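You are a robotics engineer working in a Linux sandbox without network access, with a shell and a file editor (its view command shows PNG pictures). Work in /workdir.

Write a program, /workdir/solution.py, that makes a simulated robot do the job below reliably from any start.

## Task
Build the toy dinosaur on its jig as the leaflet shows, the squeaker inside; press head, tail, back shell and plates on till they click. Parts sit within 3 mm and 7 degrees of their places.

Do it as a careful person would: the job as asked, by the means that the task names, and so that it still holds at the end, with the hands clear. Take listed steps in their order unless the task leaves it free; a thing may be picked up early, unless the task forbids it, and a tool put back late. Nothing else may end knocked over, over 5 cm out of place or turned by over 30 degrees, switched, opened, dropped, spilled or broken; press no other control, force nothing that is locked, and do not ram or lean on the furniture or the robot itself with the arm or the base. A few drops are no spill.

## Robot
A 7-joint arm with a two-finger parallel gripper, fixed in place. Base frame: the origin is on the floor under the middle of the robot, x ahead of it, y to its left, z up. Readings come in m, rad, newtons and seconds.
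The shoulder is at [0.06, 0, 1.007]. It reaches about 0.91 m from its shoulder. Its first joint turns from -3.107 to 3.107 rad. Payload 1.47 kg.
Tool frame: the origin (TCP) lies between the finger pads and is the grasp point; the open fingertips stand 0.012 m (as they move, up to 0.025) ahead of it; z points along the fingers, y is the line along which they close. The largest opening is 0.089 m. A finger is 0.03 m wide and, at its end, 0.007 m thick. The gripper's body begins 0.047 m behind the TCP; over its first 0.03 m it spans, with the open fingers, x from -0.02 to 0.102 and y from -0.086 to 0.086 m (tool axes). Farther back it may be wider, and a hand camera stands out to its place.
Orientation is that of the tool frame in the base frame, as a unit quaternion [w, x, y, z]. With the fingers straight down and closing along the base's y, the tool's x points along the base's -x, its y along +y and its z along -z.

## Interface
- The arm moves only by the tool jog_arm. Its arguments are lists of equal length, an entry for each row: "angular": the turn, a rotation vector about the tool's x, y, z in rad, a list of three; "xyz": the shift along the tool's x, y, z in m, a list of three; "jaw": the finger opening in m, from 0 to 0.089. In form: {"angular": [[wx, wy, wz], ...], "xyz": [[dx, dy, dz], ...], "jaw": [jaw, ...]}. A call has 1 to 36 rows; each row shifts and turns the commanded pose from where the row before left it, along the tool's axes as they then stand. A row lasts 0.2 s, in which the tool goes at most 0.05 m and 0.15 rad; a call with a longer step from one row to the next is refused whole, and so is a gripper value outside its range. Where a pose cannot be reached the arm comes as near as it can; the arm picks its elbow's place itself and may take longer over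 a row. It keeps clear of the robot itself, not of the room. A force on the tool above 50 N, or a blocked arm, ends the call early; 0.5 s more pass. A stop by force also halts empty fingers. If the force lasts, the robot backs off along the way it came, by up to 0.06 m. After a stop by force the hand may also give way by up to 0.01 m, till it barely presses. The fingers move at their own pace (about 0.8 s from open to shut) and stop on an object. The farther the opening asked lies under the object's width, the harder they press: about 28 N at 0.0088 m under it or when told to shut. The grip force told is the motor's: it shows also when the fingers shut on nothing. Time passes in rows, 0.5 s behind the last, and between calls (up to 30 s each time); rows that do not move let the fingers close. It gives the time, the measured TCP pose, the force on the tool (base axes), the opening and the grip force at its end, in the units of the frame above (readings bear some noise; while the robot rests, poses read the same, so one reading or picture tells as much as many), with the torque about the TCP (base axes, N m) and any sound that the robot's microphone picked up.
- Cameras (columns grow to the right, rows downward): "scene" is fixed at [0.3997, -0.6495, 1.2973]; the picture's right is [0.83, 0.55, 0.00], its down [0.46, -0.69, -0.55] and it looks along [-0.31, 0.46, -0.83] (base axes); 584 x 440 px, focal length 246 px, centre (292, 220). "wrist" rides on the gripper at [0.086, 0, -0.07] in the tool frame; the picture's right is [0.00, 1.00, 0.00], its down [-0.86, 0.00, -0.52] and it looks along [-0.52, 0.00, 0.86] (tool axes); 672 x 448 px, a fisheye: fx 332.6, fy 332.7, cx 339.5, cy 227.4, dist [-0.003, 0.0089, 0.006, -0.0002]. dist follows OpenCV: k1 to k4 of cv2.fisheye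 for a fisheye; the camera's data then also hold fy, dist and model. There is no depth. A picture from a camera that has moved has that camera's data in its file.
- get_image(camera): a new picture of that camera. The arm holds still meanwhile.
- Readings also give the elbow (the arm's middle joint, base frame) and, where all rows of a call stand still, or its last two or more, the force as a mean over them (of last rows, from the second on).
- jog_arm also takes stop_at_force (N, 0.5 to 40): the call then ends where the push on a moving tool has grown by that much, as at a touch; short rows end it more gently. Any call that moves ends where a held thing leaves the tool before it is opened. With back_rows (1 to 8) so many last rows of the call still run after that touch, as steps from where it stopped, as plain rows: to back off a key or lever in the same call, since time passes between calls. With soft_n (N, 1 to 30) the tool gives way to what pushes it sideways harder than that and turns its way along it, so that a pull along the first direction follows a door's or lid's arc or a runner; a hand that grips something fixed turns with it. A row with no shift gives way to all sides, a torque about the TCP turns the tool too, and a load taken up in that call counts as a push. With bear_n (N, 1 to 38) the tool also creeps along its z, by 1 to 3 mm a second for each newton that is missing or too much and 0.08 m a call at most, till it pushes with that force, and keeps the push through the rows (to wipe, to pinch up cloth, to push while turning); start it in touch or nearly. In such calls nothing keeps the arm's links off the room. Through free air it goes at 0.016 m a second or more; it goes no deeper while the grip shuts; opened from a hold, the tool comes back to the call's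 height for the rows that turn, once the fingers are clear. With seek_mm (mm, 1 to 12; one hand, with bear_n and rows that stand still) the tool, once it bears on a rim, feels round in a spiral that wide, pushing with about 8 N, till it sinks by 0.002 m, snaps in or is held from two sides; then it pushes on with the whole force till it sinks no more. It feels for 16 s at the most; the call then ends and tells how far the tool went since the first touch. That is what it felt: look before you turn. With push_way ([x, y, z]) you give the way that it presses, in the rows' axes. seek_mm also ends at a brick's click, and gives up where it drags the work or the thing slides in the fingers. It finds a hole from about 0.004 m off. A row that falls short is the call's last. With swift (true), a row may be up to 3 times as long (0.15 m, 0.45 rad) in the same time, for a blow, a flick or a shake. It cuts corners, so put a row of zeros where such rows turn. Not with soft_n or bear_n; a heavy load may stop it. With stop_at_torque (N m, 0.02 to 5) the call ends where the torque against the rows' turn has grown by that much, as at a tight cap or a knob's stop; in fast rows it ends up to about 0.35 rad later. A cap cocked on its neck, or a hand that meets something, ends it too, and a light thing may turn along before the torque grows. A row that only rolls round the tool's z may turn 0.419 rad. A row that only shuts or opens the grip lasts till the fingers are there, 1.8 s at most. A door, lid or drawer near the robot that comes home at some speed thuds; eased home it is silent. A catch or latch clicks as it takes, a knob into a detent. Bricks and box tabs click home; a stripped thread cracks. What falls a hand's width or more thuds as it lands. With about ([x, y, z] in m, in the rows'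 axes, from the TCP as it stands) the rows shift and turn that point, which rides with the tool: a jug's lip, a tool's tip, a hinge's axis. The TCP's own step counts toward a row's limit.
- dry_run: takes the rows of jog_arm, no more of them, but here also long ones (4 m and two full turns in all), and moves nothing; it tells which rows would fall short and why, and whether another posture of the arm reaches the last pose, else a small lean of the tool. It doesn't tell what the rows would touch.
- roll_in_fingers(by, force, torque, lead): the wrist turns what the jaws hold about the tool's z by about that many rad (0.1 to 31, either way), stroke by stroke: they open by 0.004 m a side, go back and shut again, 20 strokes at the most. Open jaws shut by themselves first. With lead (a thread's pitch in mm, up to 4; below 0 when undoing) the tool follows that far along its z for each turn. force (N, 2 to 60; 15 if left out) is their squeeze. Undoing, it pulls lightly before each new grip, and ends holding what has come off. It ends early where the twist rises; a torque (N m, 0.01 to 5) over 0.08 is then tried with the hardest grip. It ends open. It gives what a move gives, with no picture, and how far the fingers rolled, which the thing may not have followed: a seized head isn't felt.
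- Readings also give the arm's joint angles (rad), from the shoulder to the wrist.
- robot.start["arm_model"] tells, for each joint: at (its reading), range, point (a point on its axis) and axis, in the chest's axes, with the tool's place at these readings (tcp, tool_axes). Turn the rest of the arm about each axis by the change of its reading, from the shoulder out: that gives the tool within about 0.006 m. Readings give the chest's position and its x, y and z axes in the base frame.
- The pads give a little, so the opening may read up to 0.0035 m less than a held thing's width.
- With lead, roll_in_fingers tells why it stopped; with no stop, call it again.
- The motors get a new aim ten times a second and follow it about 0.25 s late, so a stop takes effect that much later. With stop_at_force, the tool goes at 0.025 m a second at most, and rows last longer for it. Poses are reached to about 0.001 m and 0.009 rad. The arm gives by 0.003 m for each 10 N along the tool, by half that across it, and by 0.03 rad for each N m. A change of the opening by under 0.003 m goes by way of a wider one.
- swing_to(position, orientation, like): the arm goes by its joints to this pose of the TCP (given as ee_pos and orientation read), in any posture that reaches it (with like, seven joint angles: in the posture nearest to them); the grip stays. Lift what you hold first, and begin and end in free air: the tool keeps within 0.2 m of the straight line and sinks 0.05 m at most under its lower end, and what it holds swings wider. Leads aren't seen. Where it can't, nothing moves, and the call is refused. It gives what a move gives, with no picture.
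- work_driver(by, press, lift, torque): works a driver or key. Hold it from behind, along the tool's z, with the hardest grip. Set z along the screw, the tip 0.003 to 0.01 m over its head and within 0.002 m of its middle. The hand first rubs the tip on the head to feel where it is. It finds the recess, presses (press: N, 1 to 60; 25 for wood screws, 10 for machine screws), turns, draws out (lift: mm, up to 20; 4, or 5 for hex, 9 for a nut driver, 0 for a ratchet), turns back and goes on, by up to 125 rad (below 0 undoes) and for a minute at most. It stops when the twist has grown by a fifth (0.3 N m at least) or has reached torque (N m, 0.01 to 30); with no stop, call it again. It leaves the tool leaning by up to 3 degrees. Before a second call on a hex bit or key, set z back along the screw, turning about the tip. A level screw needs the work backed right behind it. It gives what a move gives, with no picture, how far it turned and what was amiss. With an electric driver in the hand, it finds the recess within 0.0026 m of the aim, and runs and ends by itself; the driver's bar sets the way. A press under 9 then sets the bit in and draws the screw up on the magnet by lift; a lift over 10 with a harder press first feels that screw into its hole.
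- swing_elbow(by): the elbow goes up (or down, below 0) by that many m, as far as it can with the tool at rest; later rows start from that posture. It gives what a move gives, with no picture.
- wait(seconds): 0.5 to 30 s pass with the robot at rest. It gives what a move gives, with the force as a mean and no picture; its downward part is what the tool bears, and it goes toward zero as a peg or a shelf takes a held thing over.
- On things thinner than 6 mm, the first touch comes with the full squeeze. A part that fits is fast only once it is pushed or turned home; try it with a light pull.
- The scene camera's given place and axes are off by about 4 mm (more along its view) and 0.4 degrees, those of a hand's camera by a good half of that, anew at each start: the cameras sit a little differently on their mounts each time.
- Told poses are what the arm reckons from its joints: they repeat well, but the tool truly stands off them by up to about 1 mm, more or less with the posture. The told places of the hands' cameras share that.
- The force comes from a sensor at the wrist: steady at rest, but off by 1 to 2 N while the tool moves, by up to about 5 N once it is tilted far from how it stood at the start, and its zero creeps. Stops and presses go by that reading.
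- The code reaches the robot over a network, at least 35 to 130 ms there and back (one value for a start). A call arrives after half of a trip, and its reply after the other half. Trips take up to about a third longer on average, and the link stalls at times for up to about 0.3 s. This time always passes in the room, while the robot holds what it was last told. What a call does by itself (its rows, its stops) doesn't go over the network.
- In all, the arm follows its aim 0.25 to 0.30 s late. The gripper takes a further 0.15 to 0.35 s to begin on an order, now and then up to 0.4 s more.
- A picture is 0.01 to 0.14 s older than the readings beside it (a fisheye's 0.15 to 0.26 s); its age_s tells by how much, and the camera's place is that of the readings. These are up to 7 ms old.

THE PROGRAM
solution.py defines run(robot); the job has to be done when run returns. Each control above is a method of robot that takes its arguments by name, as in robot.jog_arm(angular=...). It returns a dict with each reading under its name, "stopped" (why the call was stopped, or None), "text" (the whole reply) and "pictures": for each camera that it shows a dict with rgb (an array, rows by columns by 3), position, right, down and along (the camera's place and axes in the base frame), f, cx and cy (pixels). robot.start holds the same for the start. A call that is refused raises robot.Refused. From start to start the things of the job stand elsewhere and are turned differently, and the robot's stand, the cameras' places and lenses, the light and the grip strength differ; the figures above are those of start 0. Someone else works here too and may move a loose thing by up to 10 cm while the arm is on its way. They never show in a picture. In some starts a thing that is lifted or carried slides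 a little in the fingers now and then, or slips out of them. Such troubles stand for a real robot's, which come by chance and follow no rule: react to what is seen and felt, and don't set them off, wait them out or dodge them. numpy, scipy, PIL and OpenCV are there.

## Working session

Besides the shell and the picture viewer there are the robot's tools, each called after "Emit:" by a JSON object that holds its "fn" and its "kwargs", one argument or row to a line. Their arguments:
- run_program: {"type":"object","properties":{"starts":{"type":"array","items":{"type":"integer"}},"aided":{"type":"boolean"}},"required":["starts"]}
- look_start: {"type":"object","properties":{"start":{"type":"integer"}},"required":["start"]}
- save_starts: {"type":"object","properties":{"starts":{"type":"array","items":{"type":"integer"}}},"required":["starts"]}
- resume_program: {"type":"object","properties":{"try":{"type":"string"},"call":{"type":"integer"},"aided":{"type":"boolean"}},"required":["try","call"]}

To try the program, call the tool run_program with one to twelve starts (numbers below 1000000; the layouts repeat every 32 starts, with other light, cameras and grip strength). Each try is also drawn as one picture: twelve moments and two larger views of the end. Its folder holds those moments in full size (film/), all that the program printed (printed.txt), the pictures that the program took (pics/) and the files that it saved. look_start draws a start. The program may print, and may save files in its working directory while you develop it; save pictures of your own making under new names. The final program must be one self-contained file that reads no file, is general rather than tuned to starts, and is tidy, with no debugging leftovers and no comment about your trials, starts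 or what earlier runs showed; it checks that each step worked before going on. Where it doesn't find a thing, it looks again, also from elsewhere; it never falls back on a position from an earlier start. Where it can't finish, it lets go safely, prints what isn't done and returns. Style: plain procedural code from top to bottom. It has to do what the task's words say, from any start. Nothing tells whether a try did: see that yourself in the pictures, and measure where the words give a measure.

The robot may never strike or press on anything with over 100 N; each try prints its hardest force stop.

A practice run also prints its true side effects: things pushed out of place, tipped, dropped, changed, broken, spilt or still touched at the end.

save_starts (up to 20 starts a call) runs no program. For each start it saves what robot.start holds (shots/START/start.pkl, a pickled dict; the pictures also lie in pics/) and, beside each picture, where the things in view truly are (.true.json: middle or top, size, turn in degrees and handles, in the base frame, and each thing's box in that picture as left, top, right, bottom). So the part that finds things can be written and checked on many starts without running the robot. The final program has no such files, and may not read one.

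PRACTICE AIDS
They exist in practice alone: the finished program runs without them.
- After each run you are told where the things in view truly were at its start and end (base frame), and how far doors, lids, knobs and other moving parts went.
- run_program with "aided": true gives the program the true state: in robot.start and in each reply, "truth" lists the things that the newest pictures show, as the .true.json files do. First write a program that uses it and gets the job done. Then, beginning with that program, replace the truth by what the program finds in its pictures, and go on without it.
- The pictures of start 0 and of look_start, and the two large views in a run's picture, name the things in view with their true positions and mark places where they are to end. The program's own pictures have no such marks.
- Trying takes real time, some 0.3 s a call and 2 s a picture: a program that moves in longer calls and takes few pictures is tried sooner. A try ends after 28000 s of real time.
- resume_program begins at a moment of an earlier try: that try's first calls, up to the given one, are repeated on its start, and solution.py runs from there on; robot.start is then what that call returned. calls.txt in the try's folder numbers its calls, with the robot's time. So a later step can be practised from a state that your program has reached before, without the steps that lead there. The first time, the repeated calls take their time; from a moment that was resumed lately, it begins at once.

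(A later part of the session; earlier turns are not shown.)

```bash
cd /workdir && grep -E "FAILED|BLOCKED|pop|LOST|away|NOROUTE|NO VIEW|NONE" runs/043*/trace.txt | cut -c1-220 | head -70; tail -70 runs/043_start471/trace.txt | cut -c1-240
```

```text
runs/043_start461/trace.txt:834s c553 v106 travel FAILED miss 131.9 goal [461.9 161.  946.9] j [ 0.4 -0.1  0.   2.2 -0.   1.  -0.3] at [ 0.1  0.1  0.1  2.1  0.   0.9 -0.1]
runs/043_start461/trace.txt:835s c554 v106 give_up LOST medium plate
runs/043_start463/trace.txt:832s c580 v115 travel FAILED miss 90.6 goal [419.2 175.1 938.4] j [ 0.5 -0.2  0.   2.3  0.   1.  -1.2] at [ 0.3 -0.   0.1  2.2  0.   1.  -0.9]
runs/043_start463/trace.txt:833s c581 v115 give_up LOST small plate
runs/043_start468/trace.txt:414s c276 v57 locate FAILED belly
runs/043_start468/trace.txt:414s c276 v57 deliver FAILED gap 18.0
runs/043_start469/trace.txt:803s c542 v105 travel FAILED miss 147.3 goal [667.1 129.6 844. ] j [-0.1  0.7  0.   1.7 -1.9 -0.6  1.2] at [-0.1  0.8  0.1  1.5 -1.5 -0.3  1. ]
runs/043_start469/trace.txt:804s c543 v105 give_up LOST medium plate
runs/043_start470/trace.txt:388s c271 v56 travel FAILED miss 391.5 goal [404.7   2.9 885.2] j [ 0.1 -0.1  0.   2.4 -0.1  1.1  2.9] at [ 0.1  0.2 -0.1  2.2 -0.3  0.5  1. ]
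runs/043_start470/trace.txt:389s c272 v56 give_up LOST head
runs/043_start470/trace.txt:581s c404 v81 travel FAILED miss 568.0 goal [371.3  -9.1 882.9] j [ 0.  -0.2  0.   2.5 -0.1  1.1 -0.3] at [ 0.6  0.5 -0.   1.8  0.3  0.7  1.8]
runs/043_start470/trace.txt:582s c405 v81 give_up LOST back
runs/043_start471/trace.txt:375s c274 v56 travel FAILED miss 203.5 goal [411.1 -49.5 882.8] j [-0.1 -0.3  0.   2.6  0.   0.8 -2. ] at [ 0.1  0.2 -0.   2.  -0.   0.9 -1.9]
runs/043_start471/trace.txt:375s c275 v56 give_up LOST head
runs/043_start471/trace.txt:609s c449 v88 give_up LOST small plate
runs/043_start471/trace.txt:839s c636 v128 plan_step small plate NONE
runs/043_start471/trace.txt:847s c642 v130 plan_step small plate NONE
runs/043_start471/trace.txt:855s c648 v132 plan_step small plate NONE
runs/043_start471/trace.txt:863s c654 v134 plan_step small plate NONE
runs/043_start471/trace.txt:871s c660 v136 plan_step small plate NONE
runs/043_start471/trace.txt:879s c666 v138 plan_step small plate NONE
runs/043_start471/trace.txt:887s c672 v140 plan_step small plate NONE
runs/043_start471/trace.txt:895s c678 v142 plan_step small plate NONE
529s c392 v80 inspect back [481.7 295.5 765.1] r0.07 -> back [481.2 295.1 765.1] q0.77 L0 h100 views 2
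529s c392 v80 plan_step back c0.8(p0.1 q0.2) y0 s0 d4 t0/0 m7
541s c399 v81 come_down floor 0.0 miss [-0.5 -0.   0. ]
545s c402 v81 pick_up True gap 58.9/59.0
550s c406 v82 aim hand q0.76 [ 0.8  0.7 -0.2] [-0.1 -0.1  0.1] goal [-0.3 -0.1  0.1]
555s c410 v83 aim hand q0.73 [ 0.7  0.2 -0.3] [ 0.  -0.1 -0. ] goal [-0.6 -0.2  0. ]
559s c413 v83 HEARD snap
559s c413 v83 set_in ok short 0.9 F[0.3, 0.4, 0.6] 3N:10.1 5N:1.2
569s c423 v85 sits back home [0.3 0.2 0.4] 0.2 cs0.93
577s c430 v87 inspect small [ 707.6 -563.8  754.5] r0.07 -> small plate [ 703.7 -561.2  754.5] q0.79 L0 h15 views 2
577s c430 v87 plan_step small plate c10.2(p2.4 q2.5) y2.5 s-12 d4 t60/60 m7
601s c444 v88 pick_up True gap 15.9/15.8
603s c445 v88 HEARD thud
603s c445 v88 STOPPED stopped in row 1: the held thing left the tool; the commanded pose is now the measured one
609s c449 v88 give_up LOST small plate
625s c463 v92 inspect small [ 435.2 -120.3  755. ] r0.16 -> medium plate [ 567.6 -128.4  758. ] q0.75 L0 h150 views 2
632s c469 v94 inspect small [ 602.  -200.8  754.5] r0.07 -> small plate [ 601.  -201.1  754.4] q0.79 L0 h23 views 2
639s c475 v96 sits back home [-0.1  0.3  0.9] 0.2 cs0.88
639s c475 v96 plan_step small plate c0.3(p0.1 q0.1) y0 s0 d5 t15/15 m7
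649s c482 v97 come_down floor 0.0 miss [-0.6 -0.   0.2]
653s c485 v97 pick_up True gap 9.9/10.0
657s c489 v98 aim hand q0.69 [-1.1 -0.5 -0.1] [ 0.4  0.5 -0. ] goal [-0.   0.2  0.1]
661s c493 v99 aim hand q0.65 [-0.3 -0.2  0.5] [ 0.1  0.3 -0.1] goal [-0.1  0.1  0.1]
664s c495 v99 HEARD snap
664s c495 v99 set_in ok short -0.1 F[-0.2, -0.8, 0.4] 3N:15.1
675s c505 v101 sits small plate home [-0.7 -0.   0.5] -0.6 cs0.89
684s c512 v103 inspect medium [ 507.1 -501.1  758. ] r0.07 -> medium plate [ 507.6 -501.6  758. ] q0.82 L0 h51 views 2
684s c512 v103 plan_step medium plate c0.8(p0.1 q0.1) y0 s8 d7 t0/0 m7
696s c519 v104 come_down floor 0.0 miss [-0.4  0.3 -0.4]
700s c522 v104 pick_up True gap 9.9/10.0
706s c527 v105 aim hand q0.74 [ 0.2  0.6 -0.2] [ 0.3 -0.2  0.3] goal [ 0.3 -0.1 -0.1]
711s c531 v106 aim hand q0.76 [ 0.1  0.2 -0.3] [ 0.1 -0.2  0.1] goal [-0.1 -0.1  0.2]
715s c533 v106 HEARD snap
715s c533 v106 set_in ok short 0.8 F[0.3, -0.6, 0.3] 3N:14.4
725s c543 v108 sits medium plate home [-0.9  0.   0.6] 0.5 cs0.93
732s c549 v110 inspect large [ 518.6 -306.8  769.5] r0.07 -> large plate [ 518.2 -306.2  769.4] q0.80 L0 h91 views 2
732s c549 v110 plan_step large plate c0.8(p0.1 q0.0) y0 s8 d9 t0/0 m7
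749s c559 v111 pick_up True gap 9.9/10.0
753s c564 v112 aim hand q0.72 [-0.1  0.7 -1. ] [ 0.5 -0.8  0.4] goal [-0.  -0.4 -0.1]
758s c568 v113 aim hand q0.75 [ 0.3  0.2 -0.4] [-0.  -0.2 -0.3] goal [-0.   0.1  0.4]
762s c570 v113 HEARD snap
762s c570 v113 set_in ok short 0.5 F[0.4, -0.5, 0.3] 3N:14.5
772s c580 v115 sits large plate home [-0.9 -0.2 -0.1] -0.1 cs0.93
779s c586 v117 inspect medium [ 567.6 -128.4  758. ] r0.07 -> medium plate [ 566.7 -128.3  758. ] q0.80 L0 h152 views 2
779s c586 v117 plan_step medium plate c0.8(p0.0 q0.1) y0 s8 d7 t0/0 m7
789s c593 v118 come_down floor 0.0 miss [ 0.5  0.5 -0.2]
793s c596 v118 pick_up True gap 9.9/10.0
797s c601 v119 aim hand q0.78 [ 0.4  0.6 -0.4] [ 0.3 -0.   0. ] goal [ 0.1 -0.2  0.1]
803s c605 v120 aim hand q0.79 [ 0.5  0.4 -0.4] [-0.  -1.3 -0.5] goal [-0.4  0.   0.4]
806s c607 v120 HEARD snap
806s c607 v120 set_in ok short 1.9 F[0.8, -0.3, 0.2] 3N:13.1
817s c617 v122 sits medium plate home [-0.2 -0.3  0.8] -0.3 cs0.86
829s c629 v126 overview 
839s c636 v128 inspect small [ 706.4 -559.6  747. ] r0.07 -> small plate [ 701.7 -556.9  748.9] q0.81 L118 h178 views 2
839s c636 v128 plan_step small plate NONE
847s c642 v130 inspect small [ 701.7 -556.9  748.9] r0.07 -> small plate [ 702.  -556.8  748.6] q0.82 L118 h178 views 2
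847s c642 v130 plan_step small plate NONE
855s c648 v132 inspect small [ 702.  -556.8  748.6] r0.07 -> small plate [ 701.9 -556.9  748.4] q0.81 L118 h178 views 2
855s c648 v132 plan_step small plate NONE
863s c654 v134 inspect small [ 701.9 -556.9  748.4] r0.07 -> small plate [ 702.  -556.8  748.9] q0.80 L119 h178 views 2
863s c654 v134 plan_step small plate NONE
871s c660 v136 inspect small [ 702.  -556.8  748.9] r0.07 -> small plate [ 702.  -556.8  749.1] q0.81 L118 h178 views 2
871s c660 v136 plan_step small plate NONE
879s c666 v138 inspect small [ 702.  -556.8  749.1] r0.07 -> small plate [ 701.9 -556.9  748.7] q0.81 L118 h177 views 2
879s c666 v138 plan_step small plate NONE
887s c672 v140 inspect small [ 701.9 -556.9  748.7] r0.07 -> small plate [ 702.  -556.8  748.9] q0.81 L118 h177 views 2
887s c672 v140 plan_step small plate NONE
895s c678 v142 inspect small [ 702.  -556.8  748.9] r0.07 -> small plate [ 702.  -556.9  748.7] q0.80 L118 h178 views 2
895s c678 v142 plan_step small plate NONE
902s c680 v142 END cpu 123.669821333 MB 359 [('head', 1), ('small plate', 1), ('small plate', 8)]
```

View /workdir/runs/043_start471/film.png

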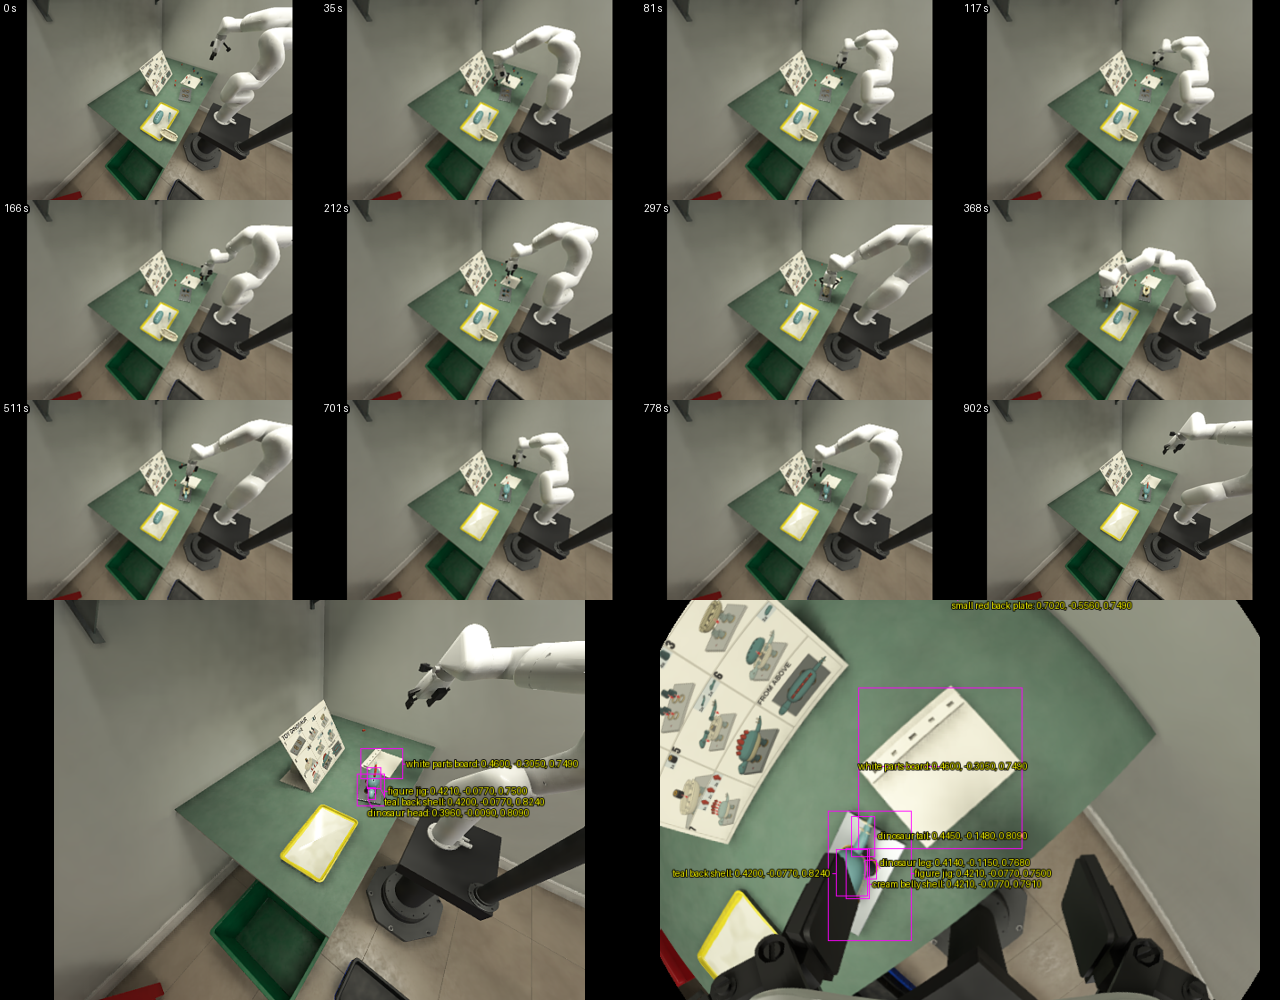

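```bash
cd /workdir && cat dev/t8.py dev/t31.py dev/trace.py | cut -c1-200; ls runs/043_start471 | head -30
```

```text
exec(open('/workdir/dev/vt.py').read())
def desc(p):
    if not p: return 'NONE'
    g=p['grip']; tl=lambda T:np.degrees(np.arccos(-T[2,2].clip(-1,1)))
    return f"{p.get('stop','')} c{p['cost']:.1f}(p{p['pick']['cost']:.1f} q{p['place']['cost']:.1f}) y{g['style']} s{g['pinch'][0]*1000:.0f} d{(tip_reach(g['width'])-g['pinch'][2])*1000:.0f} t{tl(p['p
def restore(tag,ns):
    L=runlog(tag); V=[getview(L,n) for n in ns]
    for t in things(): t.setdefault('history',t.get('stops',()))
    for t in built():
        p=min((p for p in state['places'] if p['kind']==t['kind'] and not p['part']),key=lambda p:0 if t['kind'] not in PLATES+('leg',) else np.linalg.norm((things(p['on'])[0]['T']@p['offset'])[:3,3]-
    return L,V
def truths(v,near,r=0.15): return [(KIND[x['name']],(np.array(x['centre'])*1000).round().tolist(),x['tilt']) for x in v['truth'] if np.linalg.norm(x['centre']-near)<r and KIND[x['name']] not in FOOTPR
if __name__=='__main__':
    L,V=restore('022_start8',[127,128]); t0=time.time(); seen=find_parts(V,np.array([.728,.345,.745]),0.07,True); print([brief(t) for t in seen],time.time()-t0)
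    part=seen[-1]; print(desc(plan_step(part,[goal_of([p for p in state['places'] if not p['part']][0])])),time.time()-t0)
    L,V=restore('022_start5',[56,57]); t0=time.time(); print([brief(t) for t in find_parts(V,np.array([.464,.283,.75]),0.07,True)],time.time()-t0)
    import re
    l=[x for x in open('/workdir/runs/022_start29/trace.txt') if 'head' in x or 'inspect teal' in x]
    print(''.join(x[:130]+'\n' for x in l[4:12]))
exec(open('/workdir/dev/t8.py').read().split("if __name__")[0])
def sim(part,goals):
    out=[]
    for k in range(7):
        t0=time.time(); p=plan_for(part,goals)
        if p and 'stroke' in p:
            out.append(f"drag{(things('jig')[0]['T'][:3,:3].T@p['stroke']*1000).round()[:2]}"); part['T']=shifted(part['T'],0.9*p['stroke']); part['history']+=('stroke',)
        else: return out+[desc(p)]
    return out
def scene(tag,n):
    L,V=restore(tag,[n]); e=[p for p in state['places'] if not p['part']]
    part=min(loose(e[0]['kind']),key=lambda t:np.linalg.norm((middle_of(t)-state['tool'][:3,3])[:2])); state['things']=things(but=[t for t in loose() if t is not part])
    return part,[goal_of(e[0])]
if __name__=='__main__':
  if sys.argv[1]=='x':
    part,goals=scene('042_start451',163); print(brief(part),sim(part,goals))
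    part,goals=scene('042_start451',152); print(brief(part),sim(part,goals))
  else:
    rng=np.random.default_rng(int(sys.argv[1])); part,goals=scene(sys.argv[2],int(sys.argv[3])); J=things('jig')[0]['T']
    for i in range(int(sys.argv[4])):
        while True:
            x,y=rng.uniform(-150,150),rng.uniform(-85,85); spot=carry(J,[x*MM,y*MM,0]); fl=floor_under(spot[None])[0]
            edge=rng.random()<0.25
            R=turn(UP*rng.uniform(0,6.3))@(turn([0,np.radians(-PLATE_EDGE),0]) if edge else turn([0,-np.pi/2,0])@turn(UP*np.pi/2))
            part.update(T=resting(part['shape'],R,spot,fl),history=(),failures=1)
            if np.ptp(floor_under(skin_of(part)))==0 and not on_toy(part) and not(abs(x)<60 and abs(y)<30): break
        t0=time.time(); print(f"{x:.0f} {y:.0f} {'edge' if edge else 'flat'} h{np.degrees(np.arctan2(*(J[:3,:3].T@part['T'][:3,2])[1::-1])):.0f}",*sim(part,goals),f'{time.time()-t0:.0f}s',flush=True)


# dev tracing
import pickle, time
cv2.setNumThreads(1)
np.set_printoptions(precision=1,suppress=True,linewidth=220)
KIND={'figure jig':'jig','cream belly shell':'belly','dinosaur leg':'leg','black squeaker':'squeaker','dinosaur head':'head','dinosaur tail':'tail','teal back shell':'back','small red back plate':'sma
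LOG={'views':[],'n':0,'t':0,'calls':-1}; TF=open('trace.txt','w')
def say(*a): print(f"{LOG['t']:.0f}s c{LOG['calls']} v{len(LOG['views'])}",*a,file=TF,flush=True)
def brief(t): return None if not t else f"{t['kind']} {middle_of(t)*1000} q{t['quality']:.2f} L{np.degrees(lean(t['T'])):.0f}{' r%.0f'%np.degrees(roll_of(t['T'])) if t['kind'] in WAISTS and lean(t['T'
def slim(): return [{k:v for k,v in t.items() if k not in('shape','views')} for t in state['things']]
def wrapf(name,after=None,before=None):
    f=globals()[name]
    def g(*a,**k):
        pre=before(*a,**k) if before else None
        r=f(*a,**k)
        if after:
            m=after(r,pre,*a,**k)
            if m is not None: say(name,m)
        return r
    globals()[name]=g
def _n(r,pre,reply):
    LOG['t']=reply.get('time_s',LOG['t']); LOG['calls']+=1; LOG['last']=dict(LOG.get('last',{}),**{k:v for k,v in reply.items() if k!='pictures'})
    if reply.get('heard'): say('HEARD',reply['heard'])
    if reply.get('stopped') and 'changed by as much' not in reply['stopped']: say('STOPPED',reply['stopped'][:150])
wrapf('note',_n)
def _v(r,pre,picture,tool,gap):
    r['n']=len(LOG['views'])
    LOG['views'].append({'picture':dict(picture,rgb=cv2.imencode('.png',picture['rgb'])[1]),'tool':tool,'gap':gap,'joints':state['joints'],'things':slim(),'mount_fix':state['mount_fix'],'truth':LOG['l
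wrapf('make_view',_v)
def tdiff(t):
    tr=[x for x in (LOG['last'].get('truth') or []) if t and np.linalg.norm(middle_of(t)-x['centre'])<0.02 and KIND[x['name']] not in FOOTPRINTS]
    x=min(tr,key=lambda x:np.linalg.norm(middle_of(t)-x['centre']),default=None)
    return '' if x is None else f" truth {KIND[x['name']] if KIND[x['name']]!=t['kind'] else ''}{(middle_of(t)-x['centre'])*1000} L{x['tilt']}"
wrapf('calibrate',lambda r,p,v:f"{r} {brief(things('jig')[0])} mount {state['mount_fix'][:3,3]*1000}")
wrapf('inspect',lambda r,p,point,colour,reach=0.07:f"{colour.split()[0]} {point*1000} r{reach} -> {brief(r)} views {len(state['last_views'])}{tdiff(r)}")
def desc(p):
    if not p: return 'NONE'
    g=p['grip']; tl=lambda T:np.degrees(np.arccos(-T[2,2].clip(-1,1)))
    return f"{'STAGE-'+p['stop'].replace(' ','')+' ' if 'stop' in p else ''}c{p['cost']:.1f}(p{p['pick']['cost']:.1f} q{p['place']['cost']:.1f}) y{g['style']} s{g['pinch'][0]*1000:.0f} d{(tip_reach(g[
wrapf('plan_step',lambda r,p,part,goals:part['kind']+' '+desc(r))
wrapf('travel',lambda r,p,T,j:None if r else 'NOROUTE' if LOG['calls']==p else f"FAILED miss {miss(T)*1000:.1f} goal {T[:3,3]*1000} j {j} at {state['joints']}",lambda *a:LOG['calls'])
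wrapf('look_at',lambda r,p,point,*a,**k:None if r else f"NO VIEW {point*1000}")
wrapf('has_stayed',lambda r,p,part:None if r and np.linalg.norm(middle_of(part)-p)<0.001 else f"{r} {(middle_of(part)-p)*1000}",lambda part:middle_of(part))
wrapf('come_down',lambda r,p,tool,o:'FAILED at %.1f'%((state['tool'][2,3]-tool[2,3])*1000) if r is None else None if r is tool and miss(tool)<0.001 else f"floor {(r[2,3]-tool[2,3])*1000:.1f} miss {(st
wrapf('pick_up',lambda r,p,part,g,pick:f"{r} gap {LOG.pop('shut',-1):.1f}/{g['width']*1000:.1f}")
def _m(r,pre,part,view,s):
    d=part['in_hand']@inverse(pre); m=carry(pre,part['shape']['middle'])
    LOG['m']=f"hand q{r:.2f} {(carry(d,m)-m)*1000} {np.degrees(turn_vector(d))}"
    T=state['tool']@part['in_hand']; LOG['m']+=tdiff(dict(part,T=T))
wrapf('measure_in_hand',_m,lambda part,v,s:part['in_hand'])
wrapf('aim',lambda r,p,part,goal,b:f"{LOG.get('m')} goal {None if r is None else (r[:3,3]-goal[:3,3])*1000}")
def _p(r,pre,d,f):
    h=state['held']; LOG['push']=LOG.get('push','')+f" {f}N:{(pre-state['tool'][2,3])*1000:.1f}{'' if r else '!'}"
wrapf('push_down',_p,lambda d,f:state['tool'][2,3])
def _s(r,pre,part,goal,seen,b): return f"{'FAILED' if r is None else 'ok'} short {short_of(part,goal if r is None else r)*1000:.1f} F{LOG['last']['force']}{LOG.pop('push','')}"
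wrapf('set_in',_s,lambda *a:LOG.pop('push',''))
wrapf('hover',lambda r,p,part,g,h,a=(0,0):None if r else f"BLOCKED h{h*1000:.0f} short {short_of(part,g)*1000-8:.1f} F{LOG['last']['force']}")
wrapf('deliver',lambda r,p,*a:None if r or state['gap']<0.003 else f"FAILED gap {state['gap']*1000:.1f}")
wrapf('give_up',lambda r,p,*a:'set down' if r else f"LOST {p['kind']}",lambda part:part)
wrapf('press',lambda r,p,part:f"{part['kind']} {state['clicks']>p}{LOG.pop('push','')}",lambda *a:(LOG.pop('push',''),state['clicks'])[1])
wrapf('plan_drag',lambda r,p,part:None if not r else f"{r['stroke']*1000} tilt {np.degrees(np.arccos(-r['tool'][2,2])):.0f} c{r['cost']:.1f}")
wrapf('stroke_over',lambda r,p,part,s:f"{LOG.pop('push','')} moved {LOG.pop('slid','')}",lambda *a:LOG.pop('push',''))
wrapf('slide',lambda r,p,T,**k:LOG.update(slid=f"{np.linalg.norm(state['tool'][:3,3]-p)*1000:.0f} F{LOG['last']['force']}") if k.get('bear_n') else None,lambda *a,**k:state['tool'][:3,3])
wrapf('set_jaw',lambda r,p,o:LOG.update(shut=state['gap']*1000) if o==0 else None)
wrapf('colour_shown',lambda r,p,*a:LOG.update(cs=r))
wrapf('sits',lambda r,p,part,place,v:None if r=='away' and not part['built'] else f"{place['kind']} {r}{'' if part['built'] else ' ADOPT'} {(inverse(goal_of(place))@part['T'])[:3,3]*1000} {np.degrees(
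wrapf('locate',lambda r,p,b,v,s:'FAILED '+b[0]['kind'] if r is None else None)
wrapf('overview',lambda r,p,m:'')
wrapf('after_fall',lambda r,p,k:' | '.join(brief(t)+tdiff(t) for t in loose() if over_jig(middle_of(t))) or None)
class TimeUp(Exception): pass
def _limit(*a):
    if LOG['t']>globals().get('LIMIT',1700): raise TimeUp
wrapf('look_at',None,lambda *a,**k:_limit())
_run=run
def run(robot):
    LOG['start']={k:v for k,v in robot.start.items()}
    try: _run(robot)
    except TimeUp: print('TIME LIMIT')
    finally:
        say('END cpu',time.process_time(),'MB',__import__('resource').getrusage(0).ru_maxrss//1024,[(p['kind'],p['failures']) for p in state['places'] if p['failures']])
        LOG.update(table={k:state.get(k) for k in('table','table_size','walls')}); LOG.pop('last'); pickle.dump(LOG,open('log.pkl','wb'))
calls.txt
film
film.png
log.pkl
pics
printed.txt
solution.py
trace.txt
```

```bash
cd /workdir && cat src/d_arm.py src/e_room.py src/f_motion.py
```

```text
# ---------------------------------------------------------------- the arm's and the hand's shape

def tip_reach(gap):
    """How far the fingertips stand ahead of the TCP at this opening."""
    return np.sqrt(0.055 ** 2 - (gap / 2 - 0.009) ** 2) - 0.0297


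def hand_boxes(gap, grow=0.0):
    """Boxes (lowest and highest corner, tool frame) round the half of the hand with y above 0."""
    y, z = gap / 2 / MM, tip_reach(gap) / MM
    boxes = np.array([
        [(-15, y, z - 40), (15, y + 7, z)],
        [(-11, y + 7, z - 42), (11, y + 14, z - 7)],
        [(-15, y + 2, z - 56), (15, y + 19, z - 38)],
        [(-11, y + 12, z - 70), (11, y + 35, z - 47)],
        [(-15, min(y + 2, y / 2 + 8), -60), (15, max(y + 14, 26), z - 50)],
        [(-20, -1, -77), (20, 52, -47)],
        [(-52, -1, -105), (31, 54, -77)],
        [(-59, -1, -150), (39, 54, -105)],
        [(-14, 40, -100), (14, y + 42, z - 55)],
        [(70, -1, -102), (114, 18, -60)],
        [(30, -1, -140), (100, 8, -85)],
        [(-71, -1, -300), (47, 58, -150)]]) * MM
    return boxes + grow * np.array([[-1], [1]])


def arm_at(joints):
    """The tool's pose, the elbow and the wrist for these joint angles."""
    model = state["arm"]
    T, places = pose(state["chest"]), []
    for angle, point, axis in zip(joints - model["at"], model["point"], model["axis"]):
        places.append(carry(T, point))
        R = turn(unit(axis) * angle)
        T = T @ pose(point - R @ point, R)
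    return T @ pose(model["tcp"], model["tool_axes"].T), places[3], places[5]


def postures(T):
    """The elbow-up postures that reach a tool pose, each as joint angles, elbow, wrist and the reach to spare."""
    x, y, z = T[:3, :3].T
    angles = np.arange(-3.05, 3.06, 0.1)

    def solve(roll):
        offset = np.cos(roll)[:, None] * x - np.sin(roll)[:, None] * y
        wrist = T[:3, 3] - HAND_LENGTH * z - WRIST_OFFSET * offset - state["shoulder"]
        span = np.linalg.norm(wrist, axis=1)
        climb, out = np.arcsin(wrist[:, 2] / span), unit(wrist * [1, 1, 0])
        upper = climb + np.arccos(np.clip((UPPER_ARM ** 2 + span ** 2 - FOREARM ** 2) / (2 * UPPER_ARM * span), -1, 1))
        fore = climb - np.arccos(np.clip((FOREARM ** 2 + span ** 2 - UPPER_ARM ** 2) / (2 * FOREARM * span), -1, 1)) - FOREARM_BEND
        return wrist, span, out, upper, fore, np.cos(fore)[:, None] * out + np.sin(fore)[:, None] * UP, offset

    *_, forearm, offset = solve(angles)
    skew = np.einsum("ij,ij->i", forearm, np.cross(z, offset))
    at = np.flatnonzero(skew[:-1] * skew[1:] < 0)
    rolls = angles[at] + 0.1 * skew[at] / (skew[at] - skew[at + 1])
    found = []
    for roll, wrist, span, out, upper, fore, forearm, offset in zip(rolls, *solve(rolls)):
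        level, hinge = np.cross(UP, out), np.cross(offset, z)
        lift = np.pi / 2 - upper - UPPER_ARM_BEND
        joints = np.array([np.arctan2(out[1], out[0]), lift, 0, np.pi / 2 - lift - fore,
                           np.arctan2(np.cross(level, hinge) @ forearm, level @ hinge),
                           np.arctan2(forearm @ offset, forearm @ z), roll])
        low, high = state["arm"]["range"].T
        if span < UPPER_ARM + FOREARM and np.all((joints > low + 0.05) & (joints < high - 0.05)):
            elbow = state["shoulder"] + UPPER_ARM * (np.cos(upper) * out + np.sin(upper) * UP)
            found.append({"joints": joints, "elbow": elbow, "wrist": wrist + state["shoulder"], "spare": UPPER_ARM + FOREARM - span})
    return found


# ---------------------------------------------------------------- the room: what is where, and what is free

def new_thing(kind, T, quality=1.0):
    return {"kind": kind, "shape": state["shapes"][kind], "T": T, "quality": quality, "built": False, "sure": False,
            "likeness": {kind: quality}, "fitted": False, "looks": 0, "failures": 0, "history": ()}


def things(*kinds, but=()):
    return [thing for thing in state["things"]
            if (not kinds or thing["kind"] in kinds) and not any(thing is other for other in but)]


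def loose(*kinds):
    return [thing for thing in things(*kinds) if not thing["built"] and thing["kind"] not in FOOTPRINTS]


def toy():
    """The jig and all that is built on it."""
    return [thing for thing in things() if thing["built"] or thing["kind"] == "jig"]


def built():
    return [thing for thing in things() if thing["built"]]


def skin_of(thing):
    return carry(thing["T"], thing["shape"]["skin"])


def on_toy(part):
    """Whether a loose part touches one that is built in, or lies over the jig's rings."""
    rings = carry(things("jig")[0]["T"], [(x * MM, y * MM, 20 * MM) for x, y in LEG_SPOTS])
    skin = cKDTree(skin_of(part))
    return skin.query(rings)[0].min() < 16 * MM or any(skin.query(skin_of(thing))[0].min() < 3 * MM for thing in built())


def quality_of(thing):
    return thing["quality"]


def members(group):
    return [(thing["shape"], thing["T"]) for thing in group]


def middle_of(thing):
    return carry(thing["T"], thing["shape"]["middle"])


def floor_under(points):
    """The height of the flat top (table, jig, tray or board) under each point."""
    heights = np.full(len(points), state["table_height"])
    for thing in things(*FLAT_TOPS):
        local = carry(inverse(thing["T"]), points) / MM
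        for a, b, y, top in FLAT_TOPS[thing["kind"]]:
            inside = (np.abs(local[:, 0]) < a) & (np.abs(local[:, 1] - y) < b)
            heights[inside] = np.maximum(heights[inside], thing["T"][2, 3] + top * MM)
    return heights


def over_jig(points):
    a, b = FLAT_TOPS["jig"][0][:2]
    return np.all(np.abs(carry(inverse(things("jig")[0]["T"]), points)[..., :2]) < np.array([a, b]) * MM, -1)


def beyond_table(points):
    """How far each point lies past the table's far edge or its sides, where walls may stand."""
    local = carry(inverse(state["table"]), points)
    return np.maximum(local[:, 0] - state["table_size"][0], np.abs(local[:, 1]) - state["table_size"][1])


def map_points(cell=CELL, count=MAP_CELLS, middle=(0, 0), z=0.0):
    steps = (np.arange(count) - count / 2 + 0.5) * cell
    x, y = np.meshgrid(steps + middle[0], steps + middle[1], indexing="ij")
    return np.dstack([x, y, np.full_like(x, z)])


def map_cells(points):
    return tuple(np.clip(points[:, :2] / CELL + MAP_CELLS / 2, 0, MAP_CELLS - 1).astype(int).T)


def height_map(group):
    heights = np.zeros((MAP_CELLS, MAP_CELLS), np.float32)
    for points in map(skin_of, group):
        np.maximum.at(heights, map_cells(points), points[:, 2].astype(np.float32))
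    return heights


def skyline(but=(), least=TRAVEL_HEIGHT, over_toy=0.0):
    """A map of the heights that the arm has to stay above."""
    heights = np.max([state["walls"], height_map(things(but=but)), height_map(built()) + over_toy], 0)
    heights = heights.clip(state["table_height"] + least - 0.015)
    return cv2.dilate(heights, cv2.getStructuringElement(cv2.MORPH_ELLIPSE, (7, 7))) + 0.015


def travel_sky(held):
    """The skyline for travelling. It is higher over the toy with a part in the hand, since that may slide down."""
    return skyline([held], over_toy=SAG * (held is not None))


def hand_cloud(gap):
    """Points all over the hand, in the tool frame."""
    steps = [[np.linspace(a, b, int((b - a) / 0.025) + 2) for a, b in zip(low, high)] for low, high in hand_boxes(gap)]
    points = np.vstack([np.stack(np.meshgrid(*along), -1).reshape(-1, 3) for along in steps])
    return np.vstack([points, points * [1, -1, 1]])


def arm_cloud(T, elbow, wrist):
    """Points round the forearm and the wrist."""
    spine = np.vstack([np.linspace(elbow, wrist, 10), np.linspace(wrist, T[:3, 3] - HAND_LENGTH * T[:3, 2], 3)])
    rays = unit(np.array([(x, y, z) for x in (-1, 0, 1) for y in (-1, 0, 1) for z in (-1, 0)], float))
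    return (spine[:, None] + 0.065 * rays).reshape(-1, 3)


def headroom(sky, cloud, T, elbow, wrist):
    """How far the hand's points and the arm stay above the skyline."""
    points = np.vstack([carry(T, cloud), arm_cloud(T, elbow, wrist)])
    return np.min(points[:, 2] - sky[map_cells(points)])


def surroundings(point, but=()):
    """The surface points of all things near a point, each with the extra distance to keep from it."""
    clouds = [np.zeros((0, 4))]
    for thing in things(but=but):
        if thing["quality"] > 0.45 and np.linalg.norm(middle_of(thing) - point) < thing["shape"]["radius"] + 0.35:
            points, extra = skin_of(thing), KEEP_OFF.get(thing["kind"], 0) * (thing["built"] or thing["kind"] in FOOTPRINTS)
            clouds.append(np.column_stack([points, np.full(len(points), extra * MM)]))
    cloud = np.vstack(clouds)
    low = (cloud[:, 2] < point[2] - 0.06) | ((cloud[:, 2] < point[2]) & (np.linalg.norm(cloud[:, :3] - point, axis=1) > 0.2))
    return cloud[~low]


def box_distances(points, boxes):
    """Signed distances (boxes by points) of tool-frame points from the hand's boxes and their mirror images."""
    points = np.column_stack([points[:, 0], np.abs(points[:, 1]), points[:, 2]]).astype(np.float32)
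    outside = np.maximum(boxes[:, :1].astype(np.float32) - points, points - boxes[:, 1:].astype(np.float32))
    return np.linalg.norm(np.maximum(outside, 0), axis=2) + np.minimum(outside.max(2), 0)


def floor_room(T, gap):
    """How far the hand stays above the flat tops; the parts behind the fingers count as larger."""
    corners = hand_boxes(gap)[:, np.array(list(np.ndindex(2, 2, 2))), [0, 1, 2]].reshape(-1, 3)
    corners = carry(T, np.vstack([corners, corners * [1, -1, 1]]))
    return np.min((corners[:, 2] - floor_under(corners)).reshape(2, -1, 8) - FLOOR_SLACK[:, None])


def clearance(T, gap, cloud):
    """The least distance between the hand and its surroundings."""
    boxes, least, local = hand_boxes(gap), floor_room(T, gap), carry(inverse(T), cloud[:, :3])
    for group in (slice(0, 3), slice(3, None)):
        low, high = boxes[group, 0].min(0) - 0.015, boxes[group, 1].max(0) + 0.015
        near = np.all((local < high) & (local > [low[0], -high[1], low[2]]), 1)
        if near.any():
            least = min(least, np.min(box_distances(local[near], boxes[group]) - HAND_SLACK[group, None] - cloud[near, 3]))
    return least


# ---------------------------------------------------------------- moving

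def note(reply):
    """Keeps what a reply tells of the arm, and counts the catches that snap shut or pop open."""
    if "orientation" in reply:
        w, x, y, z = reply["orientation"]
        state["tool"] = pose(reply["ee_pos"], Rotation.from_quat([x, y, z, w]).as_matrix())
        state["gap"], state["joints"] = reply["finger_gap"], np.array(reply["joint angles"])
    heard = str(reply.get("heard"))
    state["clicks"] = state.get("clicks", 0) + heard.count("snap") - heard.count("pop")
    return reply


def between(a, b, share):
    return pose(a[:3, 3] + share * (b[:3, 3] - a[:3, 3]), a[:3, :3] @ turn(share * turn_vector(inverse(a) @ b)))


def jog(poses, **options):
    """Leads the tool through these poses, a row for each."""
    steps = [inverse(a) @ b for a, b in zip([state["tool"]] + poses, poses)]
    return note(state["robot"].jog_arm(angular=[turn_vector(step).tolist() for step in steps],
                                       xyz=[step[:3, 3].tolist() for step in steps],
                                       jaw=[float(state["jaw"])] * len(steps), **options))


def slide(T, stride=0.025, rest=0, **options):
    """Takes the tool straight to a pose, at most a stride in each row."""
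    start = state["tool"]
    far, wide = np.linalg.norm(T[:3, 3] - start[:3, 3]), np.linalg.norm(turn_vector(inverse(start) @ T))
    rows = int(np.clip(np.ceil(max(far / stride, wide / 0.08)), 1, 36 - rest))
    return jog([between(start, T, (i + 1) / rows) for i in range(rows)] + [T] * rest, **options)


def set_jaw(opening):
    opening = np.clip(opening, 0, WIDE_OPEN)
    if opening != state["jaw"]:
        state["jaw"] = opening
        jog([state["tool"]])


def push_down(depth, force):
    """Lowers the tool slowly. Tells whether it met that much force on the way."""
    return bool(slide(shifted(state["tool"], -UP * depth), stride=0.003, stop_at_force=force)["stopped"])


def swing(T, joints):
    """Goes to a pose by the joints or, where the robot refuses that, by rows along the same way."""
    x, y, z, w = Rotation.from_matrix(T[:3, :3]).as_quat().tolist()
    try:
        reply = note(state["robot"].swing_to(position=T[:3, 3].tolist(), orientation=[w, x, y, z], like=joints.tolist()))
    except state["robot"].Refused:
        rows = int(np.abs(joints - state["joints"]).sum() / 0.04) + 2
        way = [arm_at(passing)[0] for passing in np.linspace(state["joints"], joints, rows)[1:]] + [T]
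        for piece in (way[first:first + 36] for first in range(0, len(way), 36)):
            reply = jog(piece)
            if reply["stopped"] or miss(piece[-1]) > 0.01:
                break
    return not reply["stopped"] and miss(T) < 0.004


def miss(T):
    """How far the tool is from a pose, a radian counting as 0.1 m."""
    return np.linalg.norm(state["tool"][:3, 3] - T[:3, 3]) + 0.1 * np.linalg.norm(turn_vector(inverse(state["tool"]) @ T))


def take_view():
    note(state["robot"].wait(seconds=0.5))
    picture = note(state["robot"].get_image(camera="wrist"))["pictures"]["wrist"]
    return make_view(picture, state["tool"], state["gap"])


def downward(azimuth):
    """The tool's axes with the fingers straight down and the camera toward this azimuth."""
    return turn(UP * azimuth) @ np.diag([1.0, -1.0, -1.0])


def bearing(point):
    return np.arctan2(point[1] - state["shoulder"][1], point[0] - state["shoulder"][0])


def aimed_at(point, distance, R):
    """The tool pose with these axes whose camera looks at the point from this far."""
    camera = pose(R=R) @ state["mount"]
    return pose(point - distance * camera[:3, 2] - camera[:3, 3], R)


def posture_cost(posture):
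    """Larger for postures near full reach, near a joint's end or with the wrist straight or over."""
    joints = posture["joints"]
    return (2 * ramp(-posture["spare"], -0.02, -0.002) + 2 * ramp(abs(joints[6]), 2.5, 3.0)
            + 2 * ramp(-abs(joints[5]), -0.35, -0.1) * ramp(abs(np.sin(joints[4])), 0.05, 0.3) + ramp(abs(joints[4]), 1.2, 2.5)
            + ramp(-joints[1], 0.55, 0.9) + 5 * ramp(joints[3], 2.7, 2.95))


def nearest_posture(T, joints):
    return min(postures(T), key=lambda posture: np.abs(posture["joints"] - joints).sum(), default=None)


def carried_cloud():
    cloud, held = hand_cloud(state["gap"]), state["held"]
    return cloud if held is None else np.vstack([cloud, carry(held["in_hand"], held["shape"]["skin"][::4])])


def way_is_free(sky, cloud, a, b):
    for joints in np.linspace(a, b, int(np.abs(b - a).max() / 0.04) + 2):
        T, elbow, wrist = arm_at(joints)
        if headroom(sky, cloud, T, elbow, wrist) < -0.003 or np.linalg.norm((T[:3, 3] - state["shoulder"])[:2]) < 0.17:
            return False
    return True


def route(sky, cloud, start, goal):
    """The lowest free way from one posture to another, as the postures to pass; None if there is none."""
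    def raised(joints, lift, reach):
        T = arm_at(joints)[0]
        out = (T[:3, 3] - state["shoulder"]) * [1, 1, 0]
        for inward in np.linalg.norm(out) - min(reach, np.linalg.norm(out)) + np.array([0, 0.02, 0.05, 0.1]):
            posture = nearest_posture(shifted(T, lift * UP - inward * unit(out)), joints)
            if posture:
                return posture["joints"]
        return joints

    if way_is_free(sky, cloud, start, goal):
        return [goal]
    for lift, reach in ((0.03, 1), (0.06, 1), (0.05, 0.6), (0.1, 1), (0.1, 0.5), (0.16, 1), (0.16, 0.42), (0.3, 0.4)):
        a, b = raised(start, lift, reach), raised(goal, lift, reach)
        for stops in ([a, goal], [b, goal], [a, b, goal]):
            if all(way_is_free(sky, cloud, *leg) for leg in zip([start] + stops, stops)):
                return stops
    return None


def rise():
    """Takes the hand straight up into free air and, if it is close to a wall, away from that."""
    sky, cloud, (T, elbow, wrist) = travel_sky(state["held"]), carried_cloud(), arm_at(state["joints"])
    inward = unit((state["table"][:3, 3] - T[:3, 3]) * [1, 1, 0])
    for away in np.outer((0, 0.01, 0.02, 0.04, 0.07), inward):
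        lack = -headroom(sky, cloud, shifted(T, away), elbow + away, wrist + away)
        if lack < 0.5:
            break
    if 0.002 < lack < 0.5:
        slide(shifted(state["tool"], UP * min(lack + 0.004, 0.15)))
    if away.any():
        slide(shifted(state["tool"], away))


def travel(T, joints):
    """Takes the tool through free air to a pose in a given posture. Tells whether it got there."""
    rise()
    sky, cloud = travel_sky(state["held"]), carried_cloud()
    for _ in range(3):
        stops = route(sky, cloud, state["joints"], joints) or route(cv2.erode(sky, np.ones((3, 3))), cloud, state["joints"], joints)
        if stops or abs(state["joints"][2]) < 0.3:
            break
        slide(shifted(state["tool"], UP * 0.06))
    for stop in stops or []:
        pieces = int(np.abs(stop - state["joints"])[:6].max() / 1.1) + 1
        for passing in np.linspace(state["joints"], stop, pieces + 1)[1:]:
            if not swing(T if np.allclose(passing, joints) else arm_at(passing)[0], passing):
                return False
    return stops is not None


def screened(point, eye, group):
    return any(hidden(point[None], eye, carry(thing["T"], thing["shape"]["triangles"]))[0] for thing in group)


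def look_at(point, earlier=(), distance=0.2, tilts=(0, 0.35, 0.7, 0.95), azimuth=None):
    """Takes a picture of a point from a free place nearby, from another side than the earlier views saw it."""
    sky, cloud, out = travel_sky(state["held"]), carried_cloud(), bearing(point)
    screens = things("leaflet") + (built() if height_map(built())[map_cells(point[None])][0] == 0 else [])
    options = []
    for tilt in tilts:
        for side in out + 0.5 * np.arange(-5, 6):
            R = turn(tilt * np.array([np.sin(out), -np.cos(out), 0])) @ downward(side)
            along = R @ state["mount"][:3, 2]
            alike = sum(6 * ramp(-np.arccos(np.clip(along @ unit(point - camera_of(view)[:3, 3]), -1, 1)), -0.6, 0) for view in earlier)
            aside = 0 if azimuth is None else 2 * abs(wrap(side - azimuth))
            for farther in (0, 0.04, 0.09) if along[2] < -0.6 else ():
                T = aimed_at(point, distance + farther, R)
                options += [(alike + aside + 2 * abs(tilt) + 30 * farther + posture_cost(posture)
                             + 0.4 * np.abs(posture["joints"] - state["joints"]).max(), T, posture) for posture in postures(T)]
    tries = 0
    for _, T, posture in sorted(options, key=lambda option: option[0]):
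        eye = carry(T, state["mount"][:3, 3])
        if headroom(sky, cloud, T, posture["elbow"], posture["wrist"]) > 0 and not screened(point, eye, screens):
            if travel(T, posture["joints"]):
                return take_view()
            tries += 1
            if tries == 6:
                break
    return None
```

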